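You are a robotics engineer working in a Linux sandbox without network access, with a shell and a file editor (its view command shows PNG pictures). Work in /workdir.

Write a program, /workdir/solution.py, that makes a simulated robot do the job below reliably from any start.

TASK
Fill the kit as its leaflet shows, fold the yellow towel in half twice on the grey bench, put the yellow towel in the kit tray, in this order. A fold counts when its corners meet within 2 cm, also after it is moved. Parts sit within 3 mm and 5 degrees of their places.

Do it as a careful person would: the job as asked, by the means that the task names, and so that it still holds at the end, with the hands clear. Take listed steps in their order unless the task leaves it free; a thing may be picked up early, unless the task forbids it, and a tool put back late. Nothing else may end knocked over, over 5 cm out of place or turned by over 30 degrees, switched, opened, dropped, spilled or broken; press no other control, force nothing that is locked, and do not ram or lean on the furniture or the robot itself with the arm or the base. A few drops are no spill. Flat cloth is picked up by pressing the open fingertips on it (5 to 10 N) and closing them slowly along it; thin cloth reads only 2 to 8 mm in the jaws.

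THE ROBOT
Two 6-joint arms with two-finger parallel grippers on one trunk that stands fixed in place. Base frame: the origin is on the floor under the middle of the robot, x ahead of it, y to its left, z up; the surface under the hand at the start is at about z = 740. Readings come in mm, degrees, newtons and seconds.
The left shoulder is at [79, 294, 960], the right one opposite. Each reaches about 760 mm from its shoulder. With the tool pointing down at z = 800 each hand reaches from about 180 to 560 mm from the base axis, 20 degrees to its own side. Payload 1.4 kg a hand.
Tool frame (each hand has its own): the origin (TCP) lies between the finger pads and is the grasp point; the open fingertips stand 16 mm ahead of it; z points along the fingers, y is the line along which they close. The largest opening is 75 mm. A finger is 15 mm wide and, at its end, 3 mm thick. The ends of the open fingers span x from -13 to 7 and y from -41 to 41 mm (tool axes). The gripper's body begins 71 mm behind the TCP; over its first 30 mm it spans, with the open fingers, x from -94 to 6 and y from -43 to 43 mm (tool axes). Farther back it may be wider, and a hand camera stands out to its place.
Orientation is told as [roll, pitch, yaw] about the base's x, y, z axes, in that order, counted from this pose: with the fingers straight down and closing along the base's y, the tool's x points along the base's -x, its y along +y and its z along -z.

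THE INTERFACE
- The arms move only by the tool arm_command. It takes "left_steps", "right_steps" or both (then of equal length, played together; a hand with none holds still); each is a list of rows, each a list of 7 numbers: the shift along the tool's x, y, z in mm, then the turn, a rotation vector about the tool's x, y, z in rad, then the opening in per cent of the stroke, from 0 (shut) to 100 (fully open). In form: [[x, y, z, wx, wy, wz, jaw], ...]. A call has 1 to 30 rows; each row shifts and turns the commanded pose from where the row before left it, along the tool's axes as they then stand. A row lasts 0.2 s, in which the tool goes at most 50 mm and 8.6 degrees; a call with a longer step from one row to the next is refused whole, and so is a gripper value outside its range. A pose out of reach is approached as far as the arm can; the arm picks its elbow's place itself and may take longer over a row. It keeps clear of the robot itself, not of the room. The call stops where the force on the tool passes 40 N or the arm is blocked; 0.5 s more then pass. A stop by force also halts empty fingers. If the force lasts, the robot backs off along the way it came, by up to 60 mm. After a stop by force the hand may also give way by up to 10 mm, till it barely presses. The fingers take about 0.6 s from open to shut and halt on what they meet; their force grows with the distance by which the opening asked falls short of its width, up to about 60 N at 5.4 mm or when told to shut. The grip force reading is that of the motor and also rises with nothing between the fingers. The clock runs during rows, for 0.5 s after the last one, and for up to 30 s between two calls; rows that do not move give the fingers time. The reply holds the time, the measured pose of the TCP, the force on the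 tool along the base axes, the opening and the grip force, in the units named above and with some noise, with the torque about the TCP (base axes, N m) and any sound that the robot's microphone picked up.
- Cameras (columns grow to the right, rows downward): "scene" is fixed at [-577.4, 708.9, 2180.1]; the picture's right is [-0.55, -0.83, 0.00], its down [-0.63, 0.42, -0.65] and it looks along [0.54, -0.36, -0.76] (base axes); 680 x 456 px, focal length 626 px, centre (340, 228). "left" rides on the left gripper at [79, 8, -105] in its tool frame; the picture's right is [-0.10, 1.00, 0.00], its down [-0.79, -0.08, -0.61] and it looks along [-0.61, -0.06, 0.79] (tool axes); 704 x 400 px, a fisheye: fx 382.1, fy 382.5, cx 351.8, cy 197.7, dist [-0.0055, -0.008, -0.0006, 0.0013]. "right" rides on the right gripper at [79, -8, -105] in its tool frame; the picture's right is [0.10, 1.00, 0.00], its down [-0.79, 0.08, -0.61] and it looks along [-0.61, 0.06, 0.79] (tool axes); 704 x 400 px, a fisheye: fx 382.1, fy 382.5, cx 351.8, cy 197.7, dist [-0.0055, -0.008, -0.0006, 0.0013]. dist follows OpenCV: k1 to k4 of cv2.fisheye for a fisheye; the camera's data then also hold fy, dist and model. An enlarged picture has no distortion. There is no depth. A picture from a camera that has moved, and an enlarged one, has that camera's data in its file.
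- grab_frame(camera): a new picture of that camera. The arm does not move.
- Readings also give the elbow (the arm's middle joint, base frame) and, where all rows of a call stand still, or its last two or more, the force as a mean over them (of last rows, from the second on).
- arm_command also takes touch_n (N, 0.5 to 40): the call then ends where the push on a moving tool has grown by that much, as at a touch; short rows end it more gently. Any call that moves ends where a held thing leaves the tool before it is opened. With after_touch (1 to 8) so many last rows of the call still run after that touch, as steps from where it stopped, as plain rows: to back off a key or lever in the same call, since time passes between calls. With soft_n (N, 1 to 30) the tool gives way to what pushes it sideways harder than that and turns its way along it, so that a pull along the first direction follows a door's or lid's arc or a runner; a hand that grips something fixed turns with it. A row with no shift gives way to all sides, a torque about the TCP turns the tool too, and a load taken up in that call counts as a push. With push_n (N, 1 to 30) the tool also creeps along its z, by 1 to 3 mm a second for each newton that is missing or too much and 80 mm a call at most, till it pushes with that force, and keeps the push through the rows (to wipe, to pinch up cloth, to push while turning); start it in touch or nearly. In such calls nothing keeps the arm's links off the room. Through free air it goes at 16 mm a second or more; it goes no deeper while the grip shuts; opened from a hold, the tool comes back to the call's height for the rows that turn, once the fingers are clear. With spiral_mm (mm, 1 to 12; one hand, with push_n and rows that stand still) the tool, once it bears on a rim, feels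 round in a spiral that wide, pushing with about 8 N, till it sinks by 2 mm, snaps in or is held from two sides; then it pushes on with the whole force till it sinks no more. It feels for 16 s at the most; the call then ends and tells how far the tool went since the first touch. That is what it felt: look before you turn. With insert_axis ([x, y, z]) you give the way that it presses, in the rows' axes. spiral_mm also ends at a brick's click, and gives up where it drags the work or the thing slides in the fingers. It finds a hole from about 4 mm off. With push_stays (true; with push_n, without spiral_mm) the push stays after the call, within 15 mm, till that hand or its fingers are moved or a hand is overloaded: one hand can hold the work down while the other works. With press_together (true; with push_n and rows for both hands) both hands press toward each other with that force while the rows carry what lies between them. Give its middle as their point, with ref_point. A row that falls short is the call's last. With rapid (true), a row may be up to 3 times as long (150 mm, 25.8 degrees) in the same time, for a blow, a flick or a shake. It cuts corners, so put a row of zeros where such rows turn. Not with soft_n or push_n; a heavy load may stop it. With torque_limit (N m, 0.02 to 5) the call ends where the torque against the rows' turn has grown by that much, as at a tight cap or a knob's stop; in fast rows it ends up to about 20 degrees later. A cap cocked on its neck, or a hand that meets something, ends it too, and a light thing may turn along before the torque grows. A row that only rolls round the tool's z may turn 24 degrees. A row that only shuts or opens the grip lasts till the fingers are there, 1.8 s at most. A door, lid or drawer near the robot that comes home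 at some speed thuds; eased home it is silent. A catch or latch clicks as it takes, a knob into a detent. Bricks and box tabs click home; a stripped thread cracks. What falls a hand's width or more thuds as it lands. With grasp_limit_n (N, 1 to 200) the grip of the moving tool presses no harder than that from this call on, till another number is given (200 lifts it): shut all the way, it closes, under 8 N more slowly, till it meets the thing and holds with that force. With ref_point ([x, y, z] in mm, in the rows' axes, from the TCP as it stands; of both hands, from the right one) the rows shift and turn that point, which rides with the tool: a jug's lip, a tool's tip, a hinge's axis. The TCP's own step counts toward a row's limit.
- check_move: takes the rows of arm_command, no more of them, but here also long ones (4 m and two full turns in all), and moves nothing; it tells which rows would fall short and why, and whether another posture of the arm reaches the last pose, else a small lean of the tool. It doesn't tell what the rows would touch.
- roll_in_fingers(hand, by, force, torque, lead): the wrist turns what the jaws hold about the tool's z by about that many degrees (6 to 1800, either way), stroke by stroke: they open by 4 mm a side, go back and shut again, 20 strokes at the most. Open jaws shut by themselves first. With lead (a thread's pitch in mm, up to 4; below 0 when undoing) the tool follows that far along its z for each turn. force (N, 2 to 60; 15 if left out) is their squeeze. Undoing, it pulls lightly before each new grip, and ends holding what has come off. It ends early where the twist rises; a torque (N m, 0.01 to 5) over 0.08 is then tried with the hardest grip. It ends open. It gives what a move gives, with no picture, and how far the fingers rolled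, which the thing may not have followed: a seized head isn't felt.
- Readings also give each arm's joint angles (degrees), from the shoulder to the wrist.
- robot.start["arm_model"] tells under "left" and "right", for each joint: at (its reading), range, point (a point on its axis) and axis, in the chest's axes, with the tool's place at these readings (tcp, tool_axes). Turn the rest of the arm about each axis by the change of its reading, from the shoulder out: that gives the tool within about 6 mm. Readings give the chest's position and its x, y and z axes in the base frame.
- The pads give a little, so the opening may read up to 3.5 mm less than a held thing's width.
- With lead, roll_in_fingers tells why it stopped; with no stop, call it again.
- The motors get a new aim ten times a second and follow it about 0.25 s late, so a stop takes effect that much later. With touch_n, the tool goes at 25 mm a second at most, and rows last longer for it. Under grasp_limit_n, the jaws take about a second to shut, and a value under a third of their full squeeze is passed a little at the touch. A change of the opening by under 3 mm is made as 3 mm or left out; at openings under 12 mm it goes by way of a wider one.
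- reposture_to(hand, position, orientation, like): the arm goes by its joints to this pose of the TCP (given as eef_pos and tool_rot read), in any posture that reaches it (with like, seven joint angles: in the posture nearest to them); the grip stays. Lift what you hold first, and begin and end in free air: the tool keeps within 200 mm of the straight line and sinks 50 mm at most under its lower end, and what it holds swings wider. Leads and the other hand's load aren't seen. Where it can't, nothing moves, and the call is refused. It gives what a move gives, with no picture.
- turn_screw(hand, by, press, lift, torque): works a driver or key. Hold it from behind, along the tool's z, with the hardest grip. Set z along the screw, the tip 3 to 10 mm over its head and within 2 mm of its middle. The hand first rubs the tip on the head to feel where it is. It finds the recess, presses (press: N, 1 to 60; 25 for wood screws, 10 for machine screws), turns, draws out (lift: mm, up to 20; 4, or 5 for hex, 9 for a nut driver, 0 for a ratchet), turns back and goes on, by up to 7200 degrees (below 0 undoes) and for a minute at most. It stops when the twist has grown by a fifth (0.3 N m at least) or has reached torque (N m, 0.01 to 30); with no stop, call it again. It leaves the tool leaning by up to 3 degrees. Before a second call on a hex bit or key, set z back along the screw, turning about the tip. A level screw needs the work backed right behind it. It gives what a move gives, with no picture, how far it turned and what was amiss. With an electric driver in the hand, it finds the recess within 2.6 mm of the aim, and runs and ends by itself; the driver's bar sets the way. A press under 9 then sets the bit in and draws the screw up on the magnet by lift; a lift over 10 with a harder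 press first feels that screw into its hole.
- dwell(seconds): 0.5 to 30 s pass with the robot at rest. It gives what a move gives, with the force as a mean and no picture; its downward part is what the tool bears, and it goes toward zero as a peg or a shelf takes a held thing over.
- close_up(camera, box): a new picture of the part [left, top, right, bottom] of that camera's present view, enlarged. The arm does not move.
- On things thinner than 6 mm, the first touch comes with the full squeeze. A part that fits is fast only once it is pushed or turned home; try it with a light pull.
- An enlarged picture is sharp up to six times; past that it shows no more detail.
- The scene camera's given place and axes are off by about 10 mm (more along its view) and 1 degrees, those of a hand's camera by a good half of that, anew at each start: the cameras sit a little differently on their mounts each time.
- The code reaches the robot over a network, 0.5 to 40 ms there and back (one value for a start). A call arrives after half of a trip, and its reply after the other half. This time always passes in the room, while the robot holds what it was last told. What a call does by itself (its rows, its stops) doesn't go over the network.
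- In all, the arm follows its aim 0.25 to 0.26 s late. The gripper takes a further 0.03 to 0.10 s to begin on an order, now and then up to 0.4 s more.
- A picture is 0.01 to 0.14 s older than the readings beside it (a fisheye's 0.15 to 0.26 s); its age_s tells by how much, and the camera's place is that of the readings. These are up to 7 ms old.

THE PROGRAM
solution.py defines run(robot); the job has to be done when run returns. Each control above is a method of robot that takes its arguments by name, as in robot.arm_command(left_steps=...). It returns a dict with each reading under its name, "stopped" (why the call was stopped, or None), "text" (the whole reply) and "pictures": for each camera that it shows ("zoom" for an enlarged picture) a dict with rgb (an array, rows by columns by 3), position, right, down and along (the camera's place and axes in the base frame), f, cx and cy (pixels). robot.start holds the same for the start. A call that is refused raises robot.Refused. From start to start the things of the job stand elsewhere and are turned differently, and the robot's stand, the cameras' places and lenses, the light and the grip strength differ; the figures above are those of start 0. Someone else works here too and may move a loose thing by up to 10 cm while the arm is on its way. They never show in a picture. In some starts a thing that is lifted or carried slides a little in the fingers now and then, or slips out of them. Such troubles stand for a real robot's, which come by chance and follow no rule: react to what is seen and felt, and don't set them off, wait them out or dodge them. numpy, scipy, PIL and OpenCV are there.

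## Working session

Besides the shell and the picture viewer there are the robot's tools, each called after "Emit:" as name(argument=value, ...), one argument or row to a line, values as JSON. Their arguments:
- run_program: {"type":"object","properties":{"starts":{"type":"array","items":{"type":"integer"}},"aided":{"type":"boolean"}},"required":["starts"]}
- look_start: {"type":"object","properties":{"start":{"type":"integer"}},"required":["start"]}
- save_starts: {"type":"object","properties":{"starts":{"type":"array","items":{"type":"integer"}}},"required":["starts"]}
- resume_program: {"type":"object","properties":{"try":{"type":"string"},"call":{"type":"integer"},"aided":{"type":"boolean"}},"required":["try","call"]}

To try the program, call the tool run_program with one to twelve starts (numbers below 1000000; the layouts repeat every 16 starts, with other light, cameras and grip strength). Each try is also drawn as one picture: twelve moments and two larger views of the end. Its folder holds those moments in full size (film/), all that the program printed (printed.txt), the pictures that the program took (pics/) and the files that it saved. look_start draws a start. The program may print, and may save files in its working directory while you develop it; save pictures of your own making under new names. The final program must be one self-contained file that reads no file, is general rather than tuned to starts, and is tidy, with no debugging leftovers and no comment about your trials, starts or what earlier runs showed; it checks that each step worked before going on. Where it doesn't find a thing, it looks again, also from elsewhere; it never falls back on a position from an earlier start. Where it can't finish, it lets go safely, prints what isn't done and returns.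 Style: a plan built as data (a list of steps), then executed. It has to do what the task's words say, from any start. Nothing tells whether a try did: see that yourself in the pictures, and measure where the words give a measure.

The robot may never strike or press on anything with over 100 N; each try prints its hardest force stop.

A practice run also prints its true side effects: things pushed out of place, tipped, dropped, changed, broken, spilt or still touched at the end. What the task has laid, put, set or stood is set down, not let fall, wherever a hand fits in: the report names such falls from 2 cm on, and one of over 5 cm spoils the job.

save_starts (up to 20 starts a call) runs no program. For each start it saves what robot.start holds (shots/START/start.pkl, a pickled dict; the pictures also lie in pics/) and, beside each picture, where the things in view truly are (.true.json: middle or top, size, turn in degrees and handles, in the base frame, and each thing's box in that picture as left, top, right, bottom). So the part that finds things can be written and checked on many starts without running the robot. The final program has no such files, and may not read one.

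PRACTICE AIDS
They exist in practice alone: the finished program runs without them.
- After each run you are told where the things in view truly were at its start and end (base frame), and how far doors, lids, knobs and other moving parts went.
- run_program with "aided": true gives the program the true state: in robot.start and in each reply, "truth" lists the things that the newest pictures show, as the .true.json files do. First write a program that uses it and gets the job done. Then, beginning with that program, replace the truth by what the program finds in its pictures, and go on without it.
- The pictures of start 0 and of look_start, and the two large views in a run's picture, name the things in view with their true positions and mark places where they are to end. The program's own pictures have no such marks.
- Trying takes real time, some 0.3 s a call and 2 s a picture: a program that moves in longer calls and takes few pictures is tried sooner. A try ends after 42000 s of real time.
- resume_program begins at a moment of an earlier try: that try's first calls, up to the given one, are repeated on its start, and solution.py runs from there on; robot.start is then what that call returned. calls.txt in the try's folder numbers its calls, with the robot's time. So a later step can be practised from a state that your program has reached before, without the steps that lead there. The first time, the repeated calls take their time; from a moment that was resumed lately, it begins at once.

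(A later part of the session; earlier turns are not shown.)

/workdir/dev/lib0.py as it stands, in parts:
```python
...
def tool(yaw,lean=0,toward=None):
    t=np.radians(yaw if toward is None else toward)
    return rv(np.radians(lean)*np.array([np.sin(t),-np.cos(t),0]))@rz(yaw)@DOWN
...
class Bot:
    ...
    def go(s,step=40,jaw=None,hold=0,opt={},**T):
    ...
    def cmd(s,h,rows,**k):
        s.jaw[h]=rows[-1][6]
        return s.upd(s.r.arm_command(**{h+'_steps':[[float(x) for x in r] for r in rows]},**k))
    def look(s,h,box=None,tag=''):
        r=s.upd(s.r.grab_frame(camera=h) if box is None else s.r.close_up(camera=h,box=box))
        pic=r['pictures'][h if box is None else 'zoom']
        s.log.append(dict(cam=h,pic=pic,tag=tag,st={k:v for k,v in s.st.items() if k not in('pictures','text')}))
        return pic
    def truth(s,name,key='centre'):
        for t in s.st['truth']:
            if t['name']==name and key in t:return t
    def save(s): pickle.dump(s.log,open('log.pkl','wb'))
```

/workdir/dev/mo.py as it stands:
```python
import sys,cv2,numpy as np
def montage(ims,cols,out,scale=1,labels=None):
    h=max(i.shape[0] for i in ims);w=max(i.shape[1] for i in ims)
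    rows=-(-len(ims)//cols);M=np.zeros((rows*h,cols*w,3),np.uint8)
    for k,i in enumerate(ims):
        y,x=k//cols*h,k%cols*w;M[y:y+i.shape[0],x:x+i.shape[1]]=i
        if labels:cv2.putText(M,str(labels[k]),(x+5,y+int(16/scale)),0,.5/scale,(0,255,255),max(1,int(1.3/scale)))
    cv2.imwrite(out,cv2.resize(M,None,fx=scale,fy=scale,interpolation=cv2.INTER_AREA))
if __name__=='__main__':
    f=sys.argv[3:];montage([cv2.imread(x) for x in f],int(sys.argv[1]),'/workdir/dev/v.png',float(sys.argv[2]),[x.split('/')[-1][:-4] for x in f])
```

View /workdir/dev/v.png

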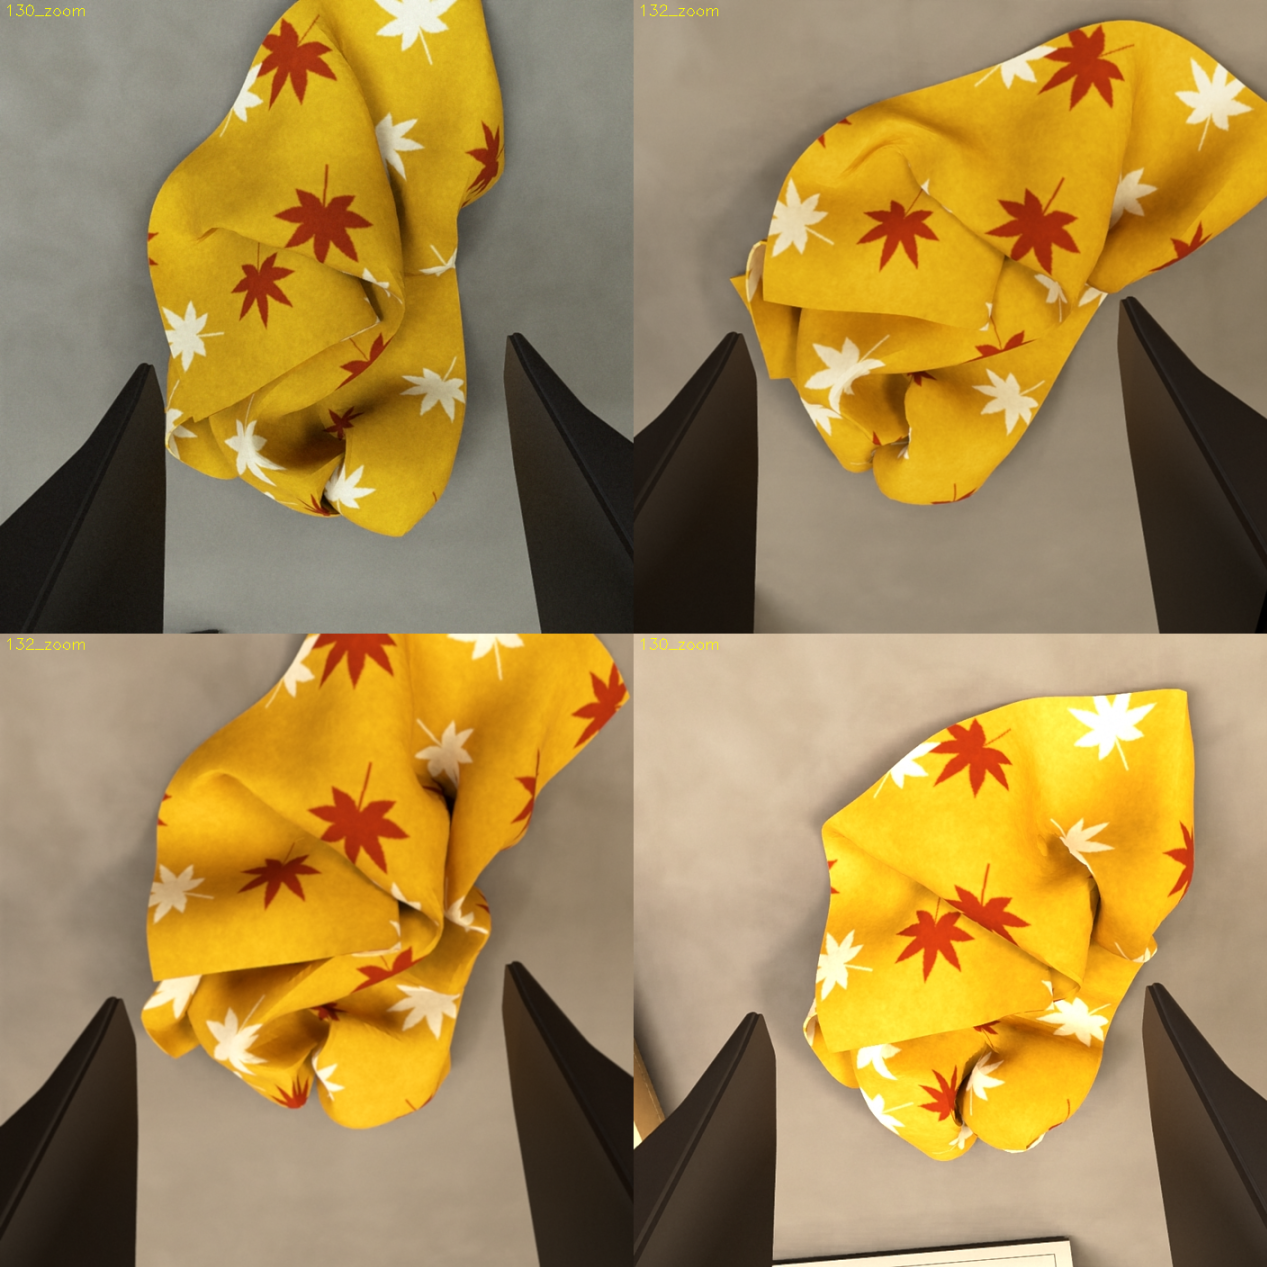

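```bash
cd /workdir; cat >> dev/lib0.py <<'E'
_print=print
def print(*a):
    with open('out.txt','a') as f:_print(*a,file=f)
np.set_printoptions(precision=1,suppress=True,linewidth=200)
def scene(b,c,r=300,tag=''):
    p=b.r.start['pictures'].get('scene') or getattr(b,'sc',None) or b.r.grab_frame(camera='scene')['pictures']['scene'];b.sc=p
    d=np.array(c)-p['position'];z=d@p['along'];u=p['cx']+p['f']*d@p['right']/z;v=p['cy']+p['f']*d@p['down']/z;k=p['f']*r/z
    return b.look('scene',[int(max(0,u-k*1.3)),int(max(0,v-k)),int(min(680,u+k*1.3)),int(min(456,v+k))],tag)
def say(b,h,t=''):
    s=b.st;tw=b.truth('yellow towel')
    print(t,'t',s['clock'],s[h+'_eef_pos'],s[h+'_tool_rot'],'F',s[h+'_ft_force'],'w',s[h+'_width'],s[h+'_grip_force'],tw and np.array(tw['own_corners']).astype(int).tolist(),tw and tw['lies_open'],round(time.time()%1000))
def pinch(b,h,xy,R,jaw=50):
    b.go(jaw=jaw,**{h:[([*xy,850],R),([*xy,790],R)]});b.go(**{h:([*xy,775],R)});say(b,h,'above')
    r=b.go(step=5,opt=dict(touch_n=5),**{h:([*xy,735],R)});say(b,h,'touch')
    r=b.cmd(h,[[0]*6+[jaw]]*3+[[0]*6+[j] for j in np.linspace(jaw,0,8)]+[[0]*7],push_n=6);say(b,h,'shut');print(r['text'])
E
cat > dev/e2.py <<'E'
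def run(robot):
    b=Bot(robot);h='left'
    C=lambda i:np.array(b.truth('yellow towel')['own_corners'][i])
    c=np.array(b.truth('yellow towel')['centre'])
    d=c-C(3);d/=np.linalg.norm(d);p=(C(3)+d*28)[:2]
    R=tool(np.degrees(np.arctan2(d[1],d[0]))+90)
    pinch(b,h,p,R)
    b.look(h)
    b.go(left=([*p,850],R));b.look(h);scene(b,[*p,800]);say(b,h,'up')
    b.go(left=([430,350,1000],R));b.look(h);scene(b,[*p,850]);say(b,h,'up')
    b.go(left=([430,350,1220],tool(0,60)));b.look(h);scene(b,[*p,900],400);say(b,h,'up')
    b.go(left=[([430,130,1130],tool(0,40)),([430,350,870],tool(0)),([430,600,780],tool(0))],step=25);b.look(h);scene(b,[*p,750],400);say(b,h,'laid')
    b.cmd(h,[[0]*6+[100]]);b.go(left=([430,600,900],tool(0)));b.go(hold=2,left=([480,400,1020],tool(0,0)));b.look(h);say(b,h,'end')
    b.save()
E
cat dev/lib0.py dev/e2.py > solution.py
```

```text
(no output)
```

Emit:
run_program(
  starts=[12],
  aided=true,
)

```text
start 12: the program ran to its end; ended at 26 s after 22 calls; force stops 0; side effects: none; picture: runs/005_start12/film.png
truly, at the start (base frame, mm): red plum stamp middle [544.0, -384.0, 760.0], turned -145.0 degrees; blue wave stamp middle [236.0, -366.0, 760.0], turned -152.0 degrees; green pine stamp middle [437.0, -390.0, 760.0], turned 10.0 degrees; purple iris stamp middle [486.0, -334.0, 760.0], turned -20.0 degrees; red ink jar middle [313.0, -261.0, 760.0], turned 162.0 degrees; blue ink jar middle [334.0, -370.0, 760.0], turned -70.0 degrees; green ink jar middle [480.0, -277.0, 760.0], turned 2.0 degrees; yellow towel middle [368.0, 324.0, 759.0], its own corners [[394.0, 341.0, 741.0], [380.0, 239.0, 746.0], [397.0, 271.0, 793.0], [275.0, 432.0, 741.0]], 26% lying open; grey bench top [535.0, 80.0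, 740.0], turned 90.0 degrees; kit tray top [449.0, -105.0, 745.0], turned 90.0 degrees; kit tray middle [395.0, -105.0, 753.0], turned -90.0 degrees
truly, at the end (base frame, mm): red plum stamp middle [544.0, -384.0, 760.0], turned -145.0 degrees; blue wave stamp middle [236.0, -366.0, 760.0], turned -152.0 degrees; green pine stamp middle [437.0, -390.0, 760.0], turned 10.0 degrees; purple iris stamp middle [486.0, -334.0, 760.0], turned -20.0 degrees; red ink jar middle [313.0, -261.0, 760.0], turned 162.0 degrees; blue ink jar middle [334.0, -370.0, 760.0], turned -70.0 degrees; green ink jar middle [480.0, -277.0, 760.0], turned 2.0 degrees; yellow towel middle [440.0, 429.0, 754.0], its own corners [[479.0, 410.0, 741.0], [375.0, 237.0, 750.0], [384.0, 389.0, 778.0], [437.0, 621.0, 741.0]], 50% lying open; grey bench top [535.0, 80.0, 740.0], turned 90.0 degrees; kit tray top [449.0, -105.0, 745.0], turned 90.0 degrees
```

```bash
cd /workdir; cat runs/005_start12/out.txt; python3 dev/mo.py 3 0.7 $(ls runs/005_start12/pics/*.png | grep -v /000_)
```

```text
above t 3.5 [292.1, 410.6, 774.9] [0.0, 0.3, 40.9] F [0.6, 0.5, 0.8] w 38.1 0.1 [[394, 341, 741], [380, 239, 746], [397, 271, 793], [275, 432, 741]] 0.27 994
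stopped stopped in row 6 (left hand): the force on the tool changed by as much as was asked; the commanded pose now lies on the row's line, as far along as the tool got
touch t 5.1 [293.2, 412.8, 759.0] [0.1, 0.4, 40.9] F [0.8, 0.9, 0.9] w 38.1 0.1 [[394, 341, 741], [380, 239, 746], [397, 273, 793], [278, 426, 741]] 0.27 997
shut t 9.2 [292.8, 412.6, 757.6] [0.0, 0.5, 40.5] F [0.1, -0.8, 7.7] w 2.0 51.9 [[394, 341, 741], [379, 239, 747], [396, 279, 794], [281, 415, 740]] 0.27 6
clock: 9.2
left_eef_pos: [292.8, 412.6, 757.6]
left_tool_rot: [0.0, 0.5, 40.5]
left_ft_force: [0.1, -0.8, 7.7]
left_mean force: [-0.19, -0.01, 6.49]
left_wrist_torque: [0.0, 0.01, 0.02]
left_width: 2.0
left_grip_force: 51.9
left_joint angles: [-28.0, 28.1, 0.0, 126.5, 25.9, 89.9, 12.5]
left_elbow: [186.9, 368.0, 1193.0]
right_eef_pos: [225.1, -502.4, 980.9]
right_tool_rot: [-0.8, 0.2, -0.1]
right_ft_force: [0.5, -1.1, 0.2]
right_mean force: [0.04, -0.03, -0.15]
right_wrist_torque: [-0.02, 0.01, 0.0]
right_width: 75.0
right_grip_force: 0.1
right_joint angles: [-43.7, 3.7, 0.0, 100.6, 75.3, 90.7, -43.6]
right_elbow: [87.2, -325.9, 1223.0]
left joints allow a turn about the tool's z of: [140.0, -110.0]
chest position: [0.0, 0.2, 960.0]
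chest axes: [[1.0, 0.0, 0.0001], [0.0, 1.0, 0.0001], [-0.0001, -0.0001, 1.0]]
up t 10.4 [290.0, 410.0, 837.0] [0.0, 0.5, 41.1] F [-0.2, -0.3, -0.3] w 2.0 52.2 [[393, 341, 741], [379, 238, 746], [389, 281, 795], [277, 415, 799]] 0.29 10
up t 12.1 [422.3, 352.2, 999.1] [-0.3, -0.5, 40.5] F [-2.3, 0.0, -1.2] w 2.0 52.0 [[494, 398, 743], [357, 275, 741], [400, 244, 750], [405, 365, 964]] 0.17 16
up t 14.5 [430.0, 348.0, 1213.2] [-0.1, -59.1, 0.8] F [0.1, 0.1, 0.0] w 2.0 52.3 [[466, 358, 992], [409, 280, 838], [424, 379, 925], [454, 369, 1193]] 0.15 23
laid t 22.6 [440.3, 601.8, 788.7] [0.3, -0.9, -0.4] F [-2.2, -2.9, -0.1] w 2.0 52.5 [[479, 410, 741], [375, 237, 750], [384, 390, 778], [439, 613, 745]] 0.48 40
end t 26.1 [446.4, 543.3, 910.0] [-0.1, -0.5, -0.7] F [3.2, 1.6, 1.2] w 75.0 0.0 [[479, 410, 741], [375, 237, 750], [384, 389, 778], [437, 621, 741]] 0.5 45
```

View /workdir/dev/v.png

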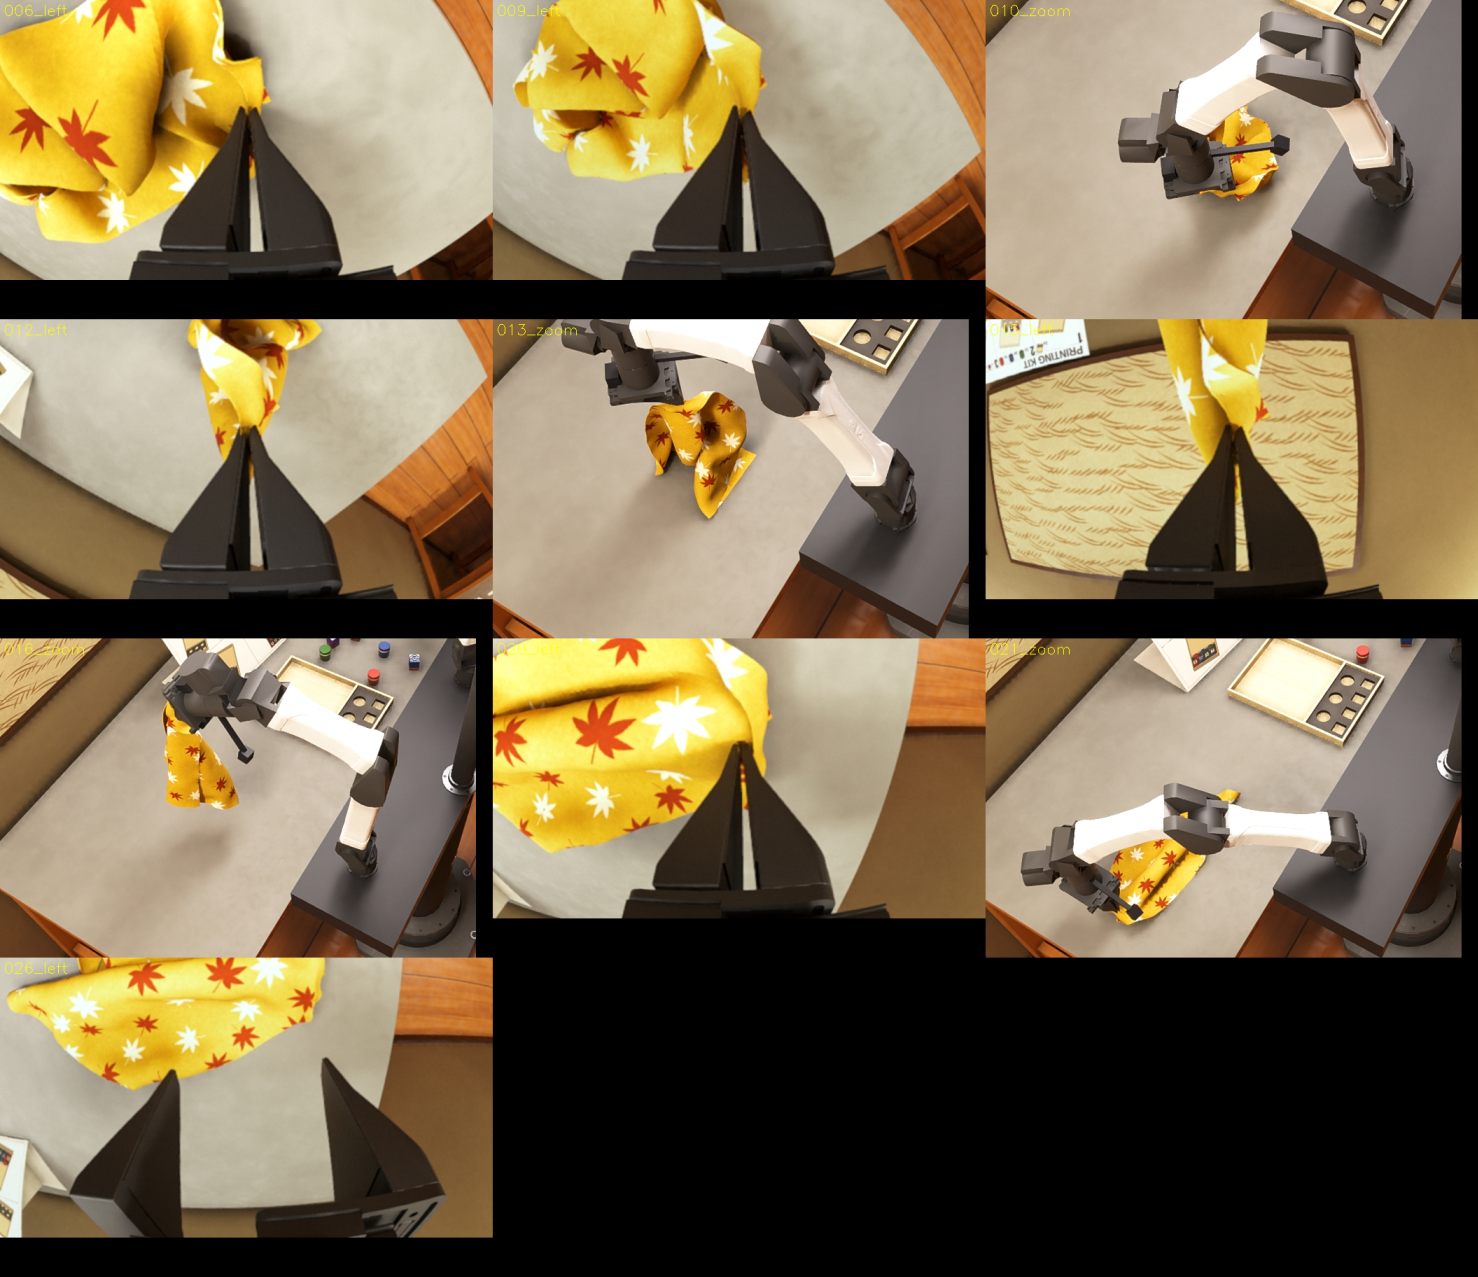

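```bash
cd /workdir; python3 dev/mo.py 2 1 $(for s in 0 9 14; do ls runs/004_start$s/pics/*right.png | sed -n '5p'; ls runs/004_start$s/pics/*left.png | sed -n '8p'; done)
```

```text
(no output)
```

View /workdir/dev/v.png

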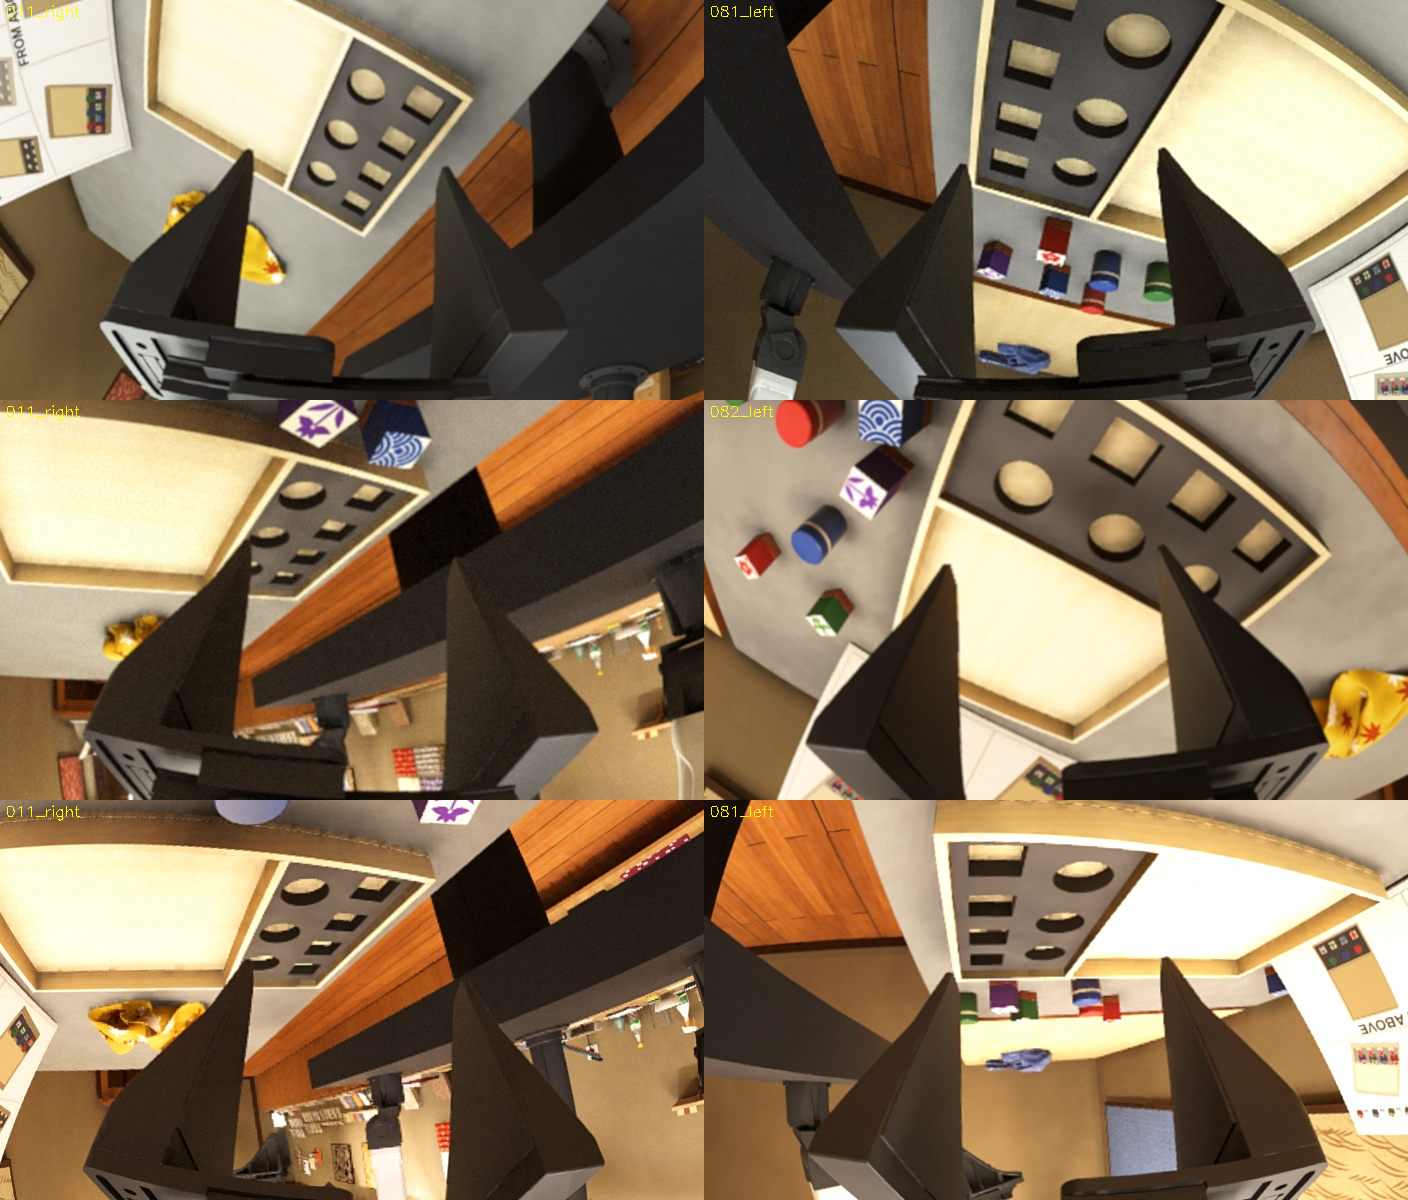

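```bash
cd /workdir; cat > dev/vis0.py <<'E'
import numpy as np, cv2, pickle, json
from scipy.spatial.transform import Rotation as Rot
from scipy.optimize import least_squares
from scipy import ndimage
def rv(v): return cv2.Rodrigues(np.asarray(v,float))[0]
def lg(R): return Rot.from_matrix(R).as_rotvec()
class Cam:
    def __init__(s,p):
        s.pos=np.array(p['position'],float);s.R=Rot.from_matrix(np.array([p['right'],p['down'],p['along']]).T).as_matrix()
        s.f=np.array([p['f'],p.get('fy',p['f'])]);s.c=np.array([p['cx'],p['cy']])-.5;s.k=p.get('dist') if p.get('model')=='fisheye' else None
        s.rgb=np.array(p['rgb']) if 'rgb' in p else None
    def pix(s,Q):
        if s.k is None:return Q[...,:2]/np.maximum(Q[...,2:],1e-3)*s.f+s.c
        r=np.hypot(Q[...,0],Q[...,1])+1e-9;t=np.arctan2(r,Q[...,2]);t2=t*t;k=s.k
        return Q[...,:2]*(t*(1+t2*(k[0]+t2*(k[1]+t2*(k[2]+t2*k[3]))))/r)[...,None]*s.f+s.c
    def proj(s,P): return s.pix((np.asarray(P,float)-s.pos)@s.R)
    def ray(s,uv):
        m=(np.asarray(uv,float)-s.c)/s.f
        if s.k is None:d=np.concatenate([m,np.ones_like(m[...,:1])],-1);return d/np.linalg.norm(d,axis=-1,keepdims=True)
        td=np.linalg.norm(m,axis=-1,keepdims=True)+1e-9;t=td;k=s.k
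        for _ in range(6):t2=t*t;t=td/(1+t2*(k[0]+t2*(k[1]+t2*(k[2]+t2*k[3]))))
        return np.concatenate([m/td*np.sin(t),np.cos(t)],-1)
    def onto(s,uv,z):
        d=s.ray(uv)@s.R.T;return s.pos+d*((z-s.pos[2])/d[...,2:])
    def top(s,x0,x1,y0,y1,z,res=1):
        X,Y=np.meshgrid(np.arange(x1,x0,-res),np.arange(y1,y0,-res),indexing='ij')
        uv=s.proj(np.stack([X,Y,np.full(X.shape,z)],-1)).astype(np.float32)
        return cv2.remap(s.rgb,uv[...,0],uv[...,1],cv2.INTER_LINEAR)
def load(f):
    p=json.load(open(f[:-4]+'.json'));p['rgb']=cv2.imread(f)[...,::-1];return Cam(p)
E
cat > dev/t1.py <<'E'
from vis0 import *
c=load('../runs/003_start15/pics/003_zoom.png')
P=np.array([[-166,114,26],[-166,-114,26],[166,-114,26],[166,114,26],[-166,-114,0],[166,-114,0]],float)
U=np.array([[26,193],[226,386],[656,178],[431,34],[227,419],[654,206]],float)
c.pos-=np.array([495,-105,740]);p0,R0=c.pos.copy(),c.R.copy()
def f(x):
    c.pos=p0+x[:3];c.R=rv(x[3:])@R0;return np.r_[(c.proj(P)-U).ravel(),x[:3]/15]
r=least_squares(f,np.zeros(6));print(r.x,r.fun.round(1));f(r.x)
ims=[]
for z in(19,5):
    im=c.top(-170,-40,-120,120,z,.2)[...,::-1].copy()
    for y in range(-120,121,10):cv2.line(im,(int((120-y)*5),0),(int((120-y)*5),650),(0,160,0),1);cv2.putText(im,str(y),(int((120-y)*5),12),0,.4,(0,0,255))
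    for x in range(-170,-39,10):cv2.line(im,(0,int((-40-x)*5)),(1200,int((-40-x)*5)),(0,160,0),1);cv2.putText(im,str(x),(0,int((-40-x)*5)),0,.4,(0,0,255))
    ims.append(im)
cv2.imwrite('v.png',np.vstack(ims))
E
cd dev; python3 t1.py
```

```text
[-1.47693395e+00 -1.15223099e+01 -1.33811500e+01 -8.04031351e-03
  1.53324698e-02  8.19606530e-03] [ 0.1  0.1 -0.5 -0.8  0.9 -2.3  0.3 -0.5  0.7  1.  -1.5  2.6 -0.1 -0.8
 -0.9]
```

View /workdir/dev/v.png

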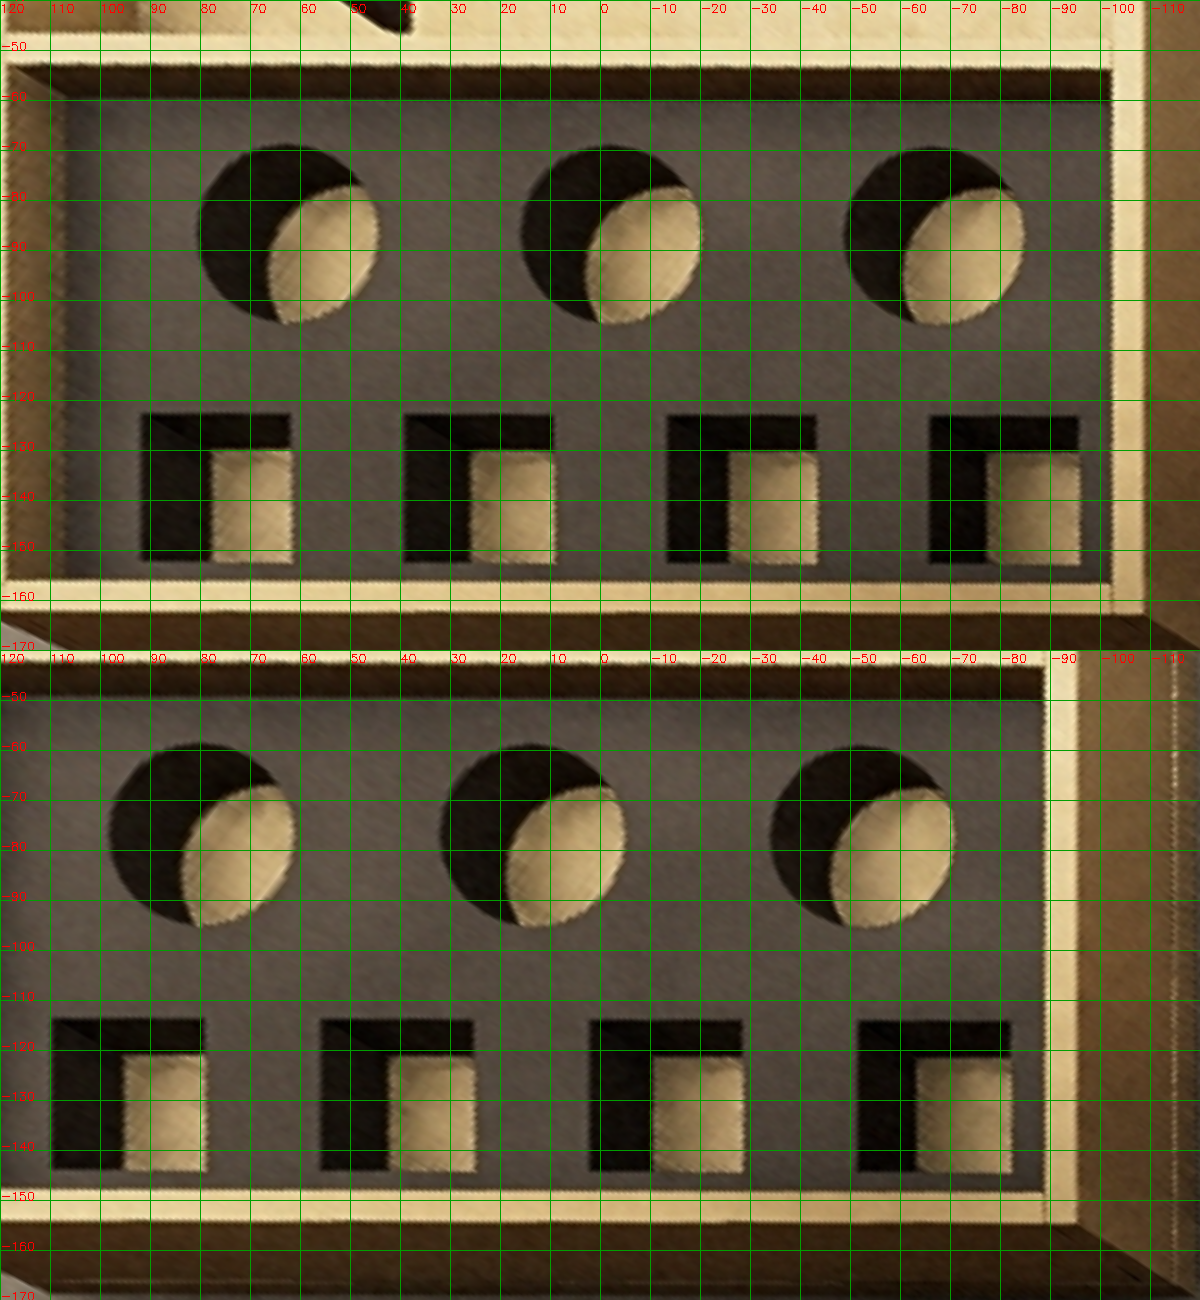

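```bash
cd /workdir/dev; cat >> vis0.py <<'E'
G=dict(sx=-136.,sp=52.,sh=15.,cx=-86.,cp=64.,cr=18.,fz=17.,dv=-58.,rim=26.,fl=5.)
def seg(a,b,n,step=6):
    a,b=np.array(a,float),np.array(b,float);k=max(2,int(np.linalg.norm(b-a)/step));t=(np.arange(k)+.5)/k
    return np.c_[a+t[:,None]*(b-a),np.tile(n,(k,1))]
def tray_edges(eye,g=G,g0=G):
    # rows: point, direction of the bright side
    z=g['rim'];E=[]
    for s in(-1,1):
        E+=[seg([-164,s*114,z],[164,s*114,z],[0,-s,0]),seg([s*166,-112,z],[s*166,112,z],[-s,0,0]),seg([-158,s*108,z],[-60,s*108,z],[0,s,0])]
        if (108-s*eye[1])/eye[2]>.25:E.append(seg([-45,s*108,z],[155,s*108,z],[0,s,0]))
    E+=[seg([-160,-106,z],[-160,106,z],[-1,0,0]),seg([g['dv'],-106,z],[g['dv'],106,z],[1,0,0])]
    if (160-eye[0])/eye[2]>.25:E.append(seg([160,-104,z],[160,104,z],[1,0,0]))
    a=np.arange(20)*np.pi/10;circ=np.c_[np.cos(a),np.sin(a)]
    t=np.linspace(-.75,.75,5);sq=np.vstack([np.outer(t,[-n[1],n[0]])+n for n in([1,0],[0,1],[-1,0],[0,-1])]);sqn=np.where(abs(sq)==1,sq,0)
    for k in range(7):
        def geo(g):return (np.array([g['cx'],(1-k)*g['cp']]),g['cr']) if k<3 else (np.array([g['sx'],(4.5-k)*g['sp']]),g['sh'])
        (c,r),(c0,r0)=geo(g),geo(g0);u,n=(circ,circ) if k<3 else (sq,sqn)
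        for a,b in(('fz','fl'),('fl','fz')):
            p=c0+r0*u;o=p+(eye[:2]-p)*(g0[b]-g0[a])/(eye[2]-g0[a])-c0
            w=p+(eye[:2]-p)*(26-g0[a])/(eye[2]-g0[a])
            ok=(np.linalg.norm(o,2 if k<3 else np.inf,axis=1)<r0-.3)&(w[:,0]>-158)&(w[:,0]<-60)&(abs(w[:,1])<106)
            E.append(np.c_[c+r*u,np.full(20,g[a]),-n,np.zeros(20)][ok])
    return np.vstack(E)
def normals(c,E):
    uv=c.proj(E[:,:3]);t=c.proj(E[:,:3]+np.cross(E[:,3:],[0,0,.5]))-uv;n=np.c_[-t[:,1],t[:,0]];n/=np.linalg.norm(n,axis=1)[:,None]+1e-12
    return uv,n*np.sign(np.sum(n*(c.proj(E[:,:3]+.5*E[:,3:])-uv),1))[:,None]
def samp(im,uv,border=0):
    uv=uv.astype(np.float32);return cv2.remap(im,uv[...,0],uv[...,1],cv2.INTER_LINEAR,borderValue=border)
def search(gray,free,uv,n,reach):
    s=np.arange(-reach-1,reach+1.01,.5);P=uv[:,None]+s[None,:,None]*n[:,None]
    v=samp(gray,P);g=v[:,2:]-v[:,:-2];s=s[1:-1]
    i=np.argmax((g*np.exp(-.5*(s/reach)**2))[:,1:-1],1)+1;k=np.arange(len(i))
    w=np.clip(g-.4*g[k,i][:,None],0,None)*(abs(s-s[i][:,None])<2.1)
    d=(w*s).sum(1)/(w.sum(1)+1e-9);vis=samp(free,P).min(1)>.99
    return d,vis&(g[k,i]>6),vis
def fit(c,gray,free,reaches=(10,7,4,3,2,2)):
    for reach in reaches:
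        E=tray_edges(c.pos);uv,n=normals(c,E);d,ok,vis=search(gray,free,uv,n,reach)
        if ok.sum()<30:return 0,0,None
        P,n,tg=E[ok,:3],n[ok],uv[ok]+n[ok]*d[ok,None]
        for it in range(4):
            Q=(P-c.pos)@c.R;u0=c.pix(Q);r=((tg-u0)*n).sum(1)
            Jq=np.stack([((c.pix(Q+e*.1)-u0)*n).sum(1)/.1 for e in np.eye(3)],1)
            Jm=np.c_[-Jq,np.cross(Jq,Q)];w=1/(1+(r/(.25*reach))**2)
            x=np.linalg.solve(Jm.T@(Jm*w[:,None])+np.diag([1e-2]*3+[1e3]*3),Jm.T@(w*r))
            c.pos=c.pos+c.R@x[:3];c.R=c.R@rv(x[3:])
    good=(abs(r)<.8).sum()
    return good,vis.sum(),(ok,n,tg,abs(r)<.8)
E
cat > t2.py <<'E'
from vis0 import *
import sys
np.set_printoptions(precision=2,suppress=True,linewidth=200)
out=[]
for s in(0,5,9,14):
    L=[l for l in pickle.load(open(f'../runs/004_start{s}/log.pkl','rb')) if l['tag']=='cal']
    tr=[t for t in L[0]['st']['truth'] if t['name']=='kit tray' and 'centre' in t][0];o=np.array([*tr['centre'][:2],740])
    for h in('left','right'):
        LL=[l for l in L if l['cam']==h]
        st=np.array([l['pic']['rgb'].max(2) for l in LL]);m=(np.percentile(st,92,axis=0)<110)|(np.percentile(st,60,axis=0)<50);m[:130]=0
        cv2.imwrite(f'mask_{s}_{h}.png',np.percentile(st,85,axis=0).astype(np.uint8))
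        free=1-cv2.dilate(m.astype(np.float32),np.ones((5,5)))
        prev=[np.zeros(3)];rng=np.random.default_rng(0);res=[]
        for l in LL:
            gray=cv2.GaussianBlur(l['pic']['rgb'][...,:2].mean(2).astype(np.float32),(0,0),.7);best=(0,1)
            for k in range(60):
                c=Cam(l['pic']);c.pos-=o;R0=c.R.copy();c.R=c.R@rv(np.median(prev,0)+rng.normal(0,.025,3)*(k>0))
                g,v,obs=fit(c,gray,free,(16,10,7,4,3,2,2))
                if g>best[0]:best=(g,v,obs,c)
                if g>.8*v and g>150:break
            res.append(f'{best[0]}/{best[1]}')
            if best[0]>.7*best[1] and best[0]>150:
                c=best[3];c.rgb=None;prev.append(.5*lg(R0.T@c.R));n=Cam(l['pic']);n.rgb=None
                out.append(dict(s=s,h=h,o=o,c=c,n=n,obs=best[2],st=l['st']))
        print(s,h,*res)
pickle.dump(out,open('cal.pkl','wb'))
# geometry refinement
keys=list(G);H=np.zeros((len(keys),)*2);b=np.zeros(len(keys))
for d in out:
    c=d['c'];ok,n,tg,good=d['obs'];E=tray_edges(c.pos)
    if len(E)!=len(ok):continue
    P=E[ok,:3];Q=(P-c.pos)@c.R;u0=c.pix(Q);r=((tg-u0)*n).sum(1)[good]
    Jq=np.stack([((c.pix(Q+e*.1)-u0)*n).sum(1)/.1 for e in np.eye(3)],1);Jm=np.c_[-Jq,np.cross(Jq,Q),np.ones(len(Q))][good]
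    Jg=np.stack([((c.proj(tray_edges(c.pos,{**G,k:G[k]+.1})[ok,:3])-u0)*n).sum(1)/.1 for k in keys],1)[good]
    Jg=Jg-Jm@np.linalg.lstsq(Jm,Jg,rcond=None)[0];H+=Jg.T@Jg;b+=Jg.T@r
print({k:round(G[k]+x,2) for k,x in zip(keys,np.linalg.solve(H,b))},r.std())
E
time python3 t2.py
```

```text
0 left 195/217 295/337 372/407 319/399 310/333 369/405 279/297 303/383 325/359 314/347 343/357 321/370 293/346 251/267 323/375 318/337 344/360 281/291 407/426 289/318 374/409 278/306 301/332 292/334 282/308 245/284
0 right 324/342 417/439 326/405 383/407 313/369 317/371 264/282 353/373 318/350 339/388 305/326 292/360 280/296 309/373 281/335 328/404 359/380 261/278 354/393 354/391 270/285 356/424 301/351 234/251 243/285 368/386
5 left 298/358 261/307 351/387 248/263 315/406 270/313 284/322 311/336 306/335 222/244 299/344 277/296 301/310 256/267 353/390 255/331 373/403 256/277 297/332 295/327 224/257 276/314 181/203 326/347 224/237 249/266
5 right 336/356 404/435 406/426 304/330 328/369 271/290 356/371 325/364 313/336 277/319 292/318 372/388 270/323 282/297 317/346 395/410 368/384 289/301 366/416 235/249 236/276 346/378 346/365 294/318 368/383 354/397
9 left 108/387 238/291 302/384 251/271 289/392 237/282 282/337 301/348 236/309 214/236 279/336 289/314 248/287 141/244 324/391 259/314 312/376 226/255 279/326 264/315 219/240 250/297 224/261 306/329 243/266 253/277
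9 right 278/353 352/446 329/410 247/309 292/373 226/273 369/385 268/346 295/325 231/300 278/301 306/379 246/310 266/281 296/327 324/395 261/389 266/279 327/415 218/233 212/281 354/378 295/320 258/313 363/381 365/401
14 left 327/406 268/369 289/379 234/341 365/424 254/297 279/400 213/340 294/347 287/376 257/361 263/363 193/271 238/364 299/330 284/345 221/276 278/435 295/349 311/418 227/310 240/331 263/312 182/279 297/363 206/256
14 right 353/378 411/437 408/428 334/348 315/375 338/377 263/280 387/402 164/357 310/343 151/321 159/379 306/337 389/404 95/345 261/280 347/375 391/425 380/405 278/294 352/400 136/355 244/265 175/329 387/406 345/370
{'sx': np.float64(-136.05), 'sp': np.float64(52.02), 'sh': np.float64(14.66), 'cx': np.float64(-85.18), 'cp': np.float64(64.02), 'cr': np.float64(17.5), 'fz': np.float64(-290.58), 'dv': np.float64(-57.95), 'rim': np.float64(-281.42), 'fl': np.float64(-301.84)} 0.2975519188907441
real	1m14.931s
user	1m14.796s
sys	0m0.216s
```

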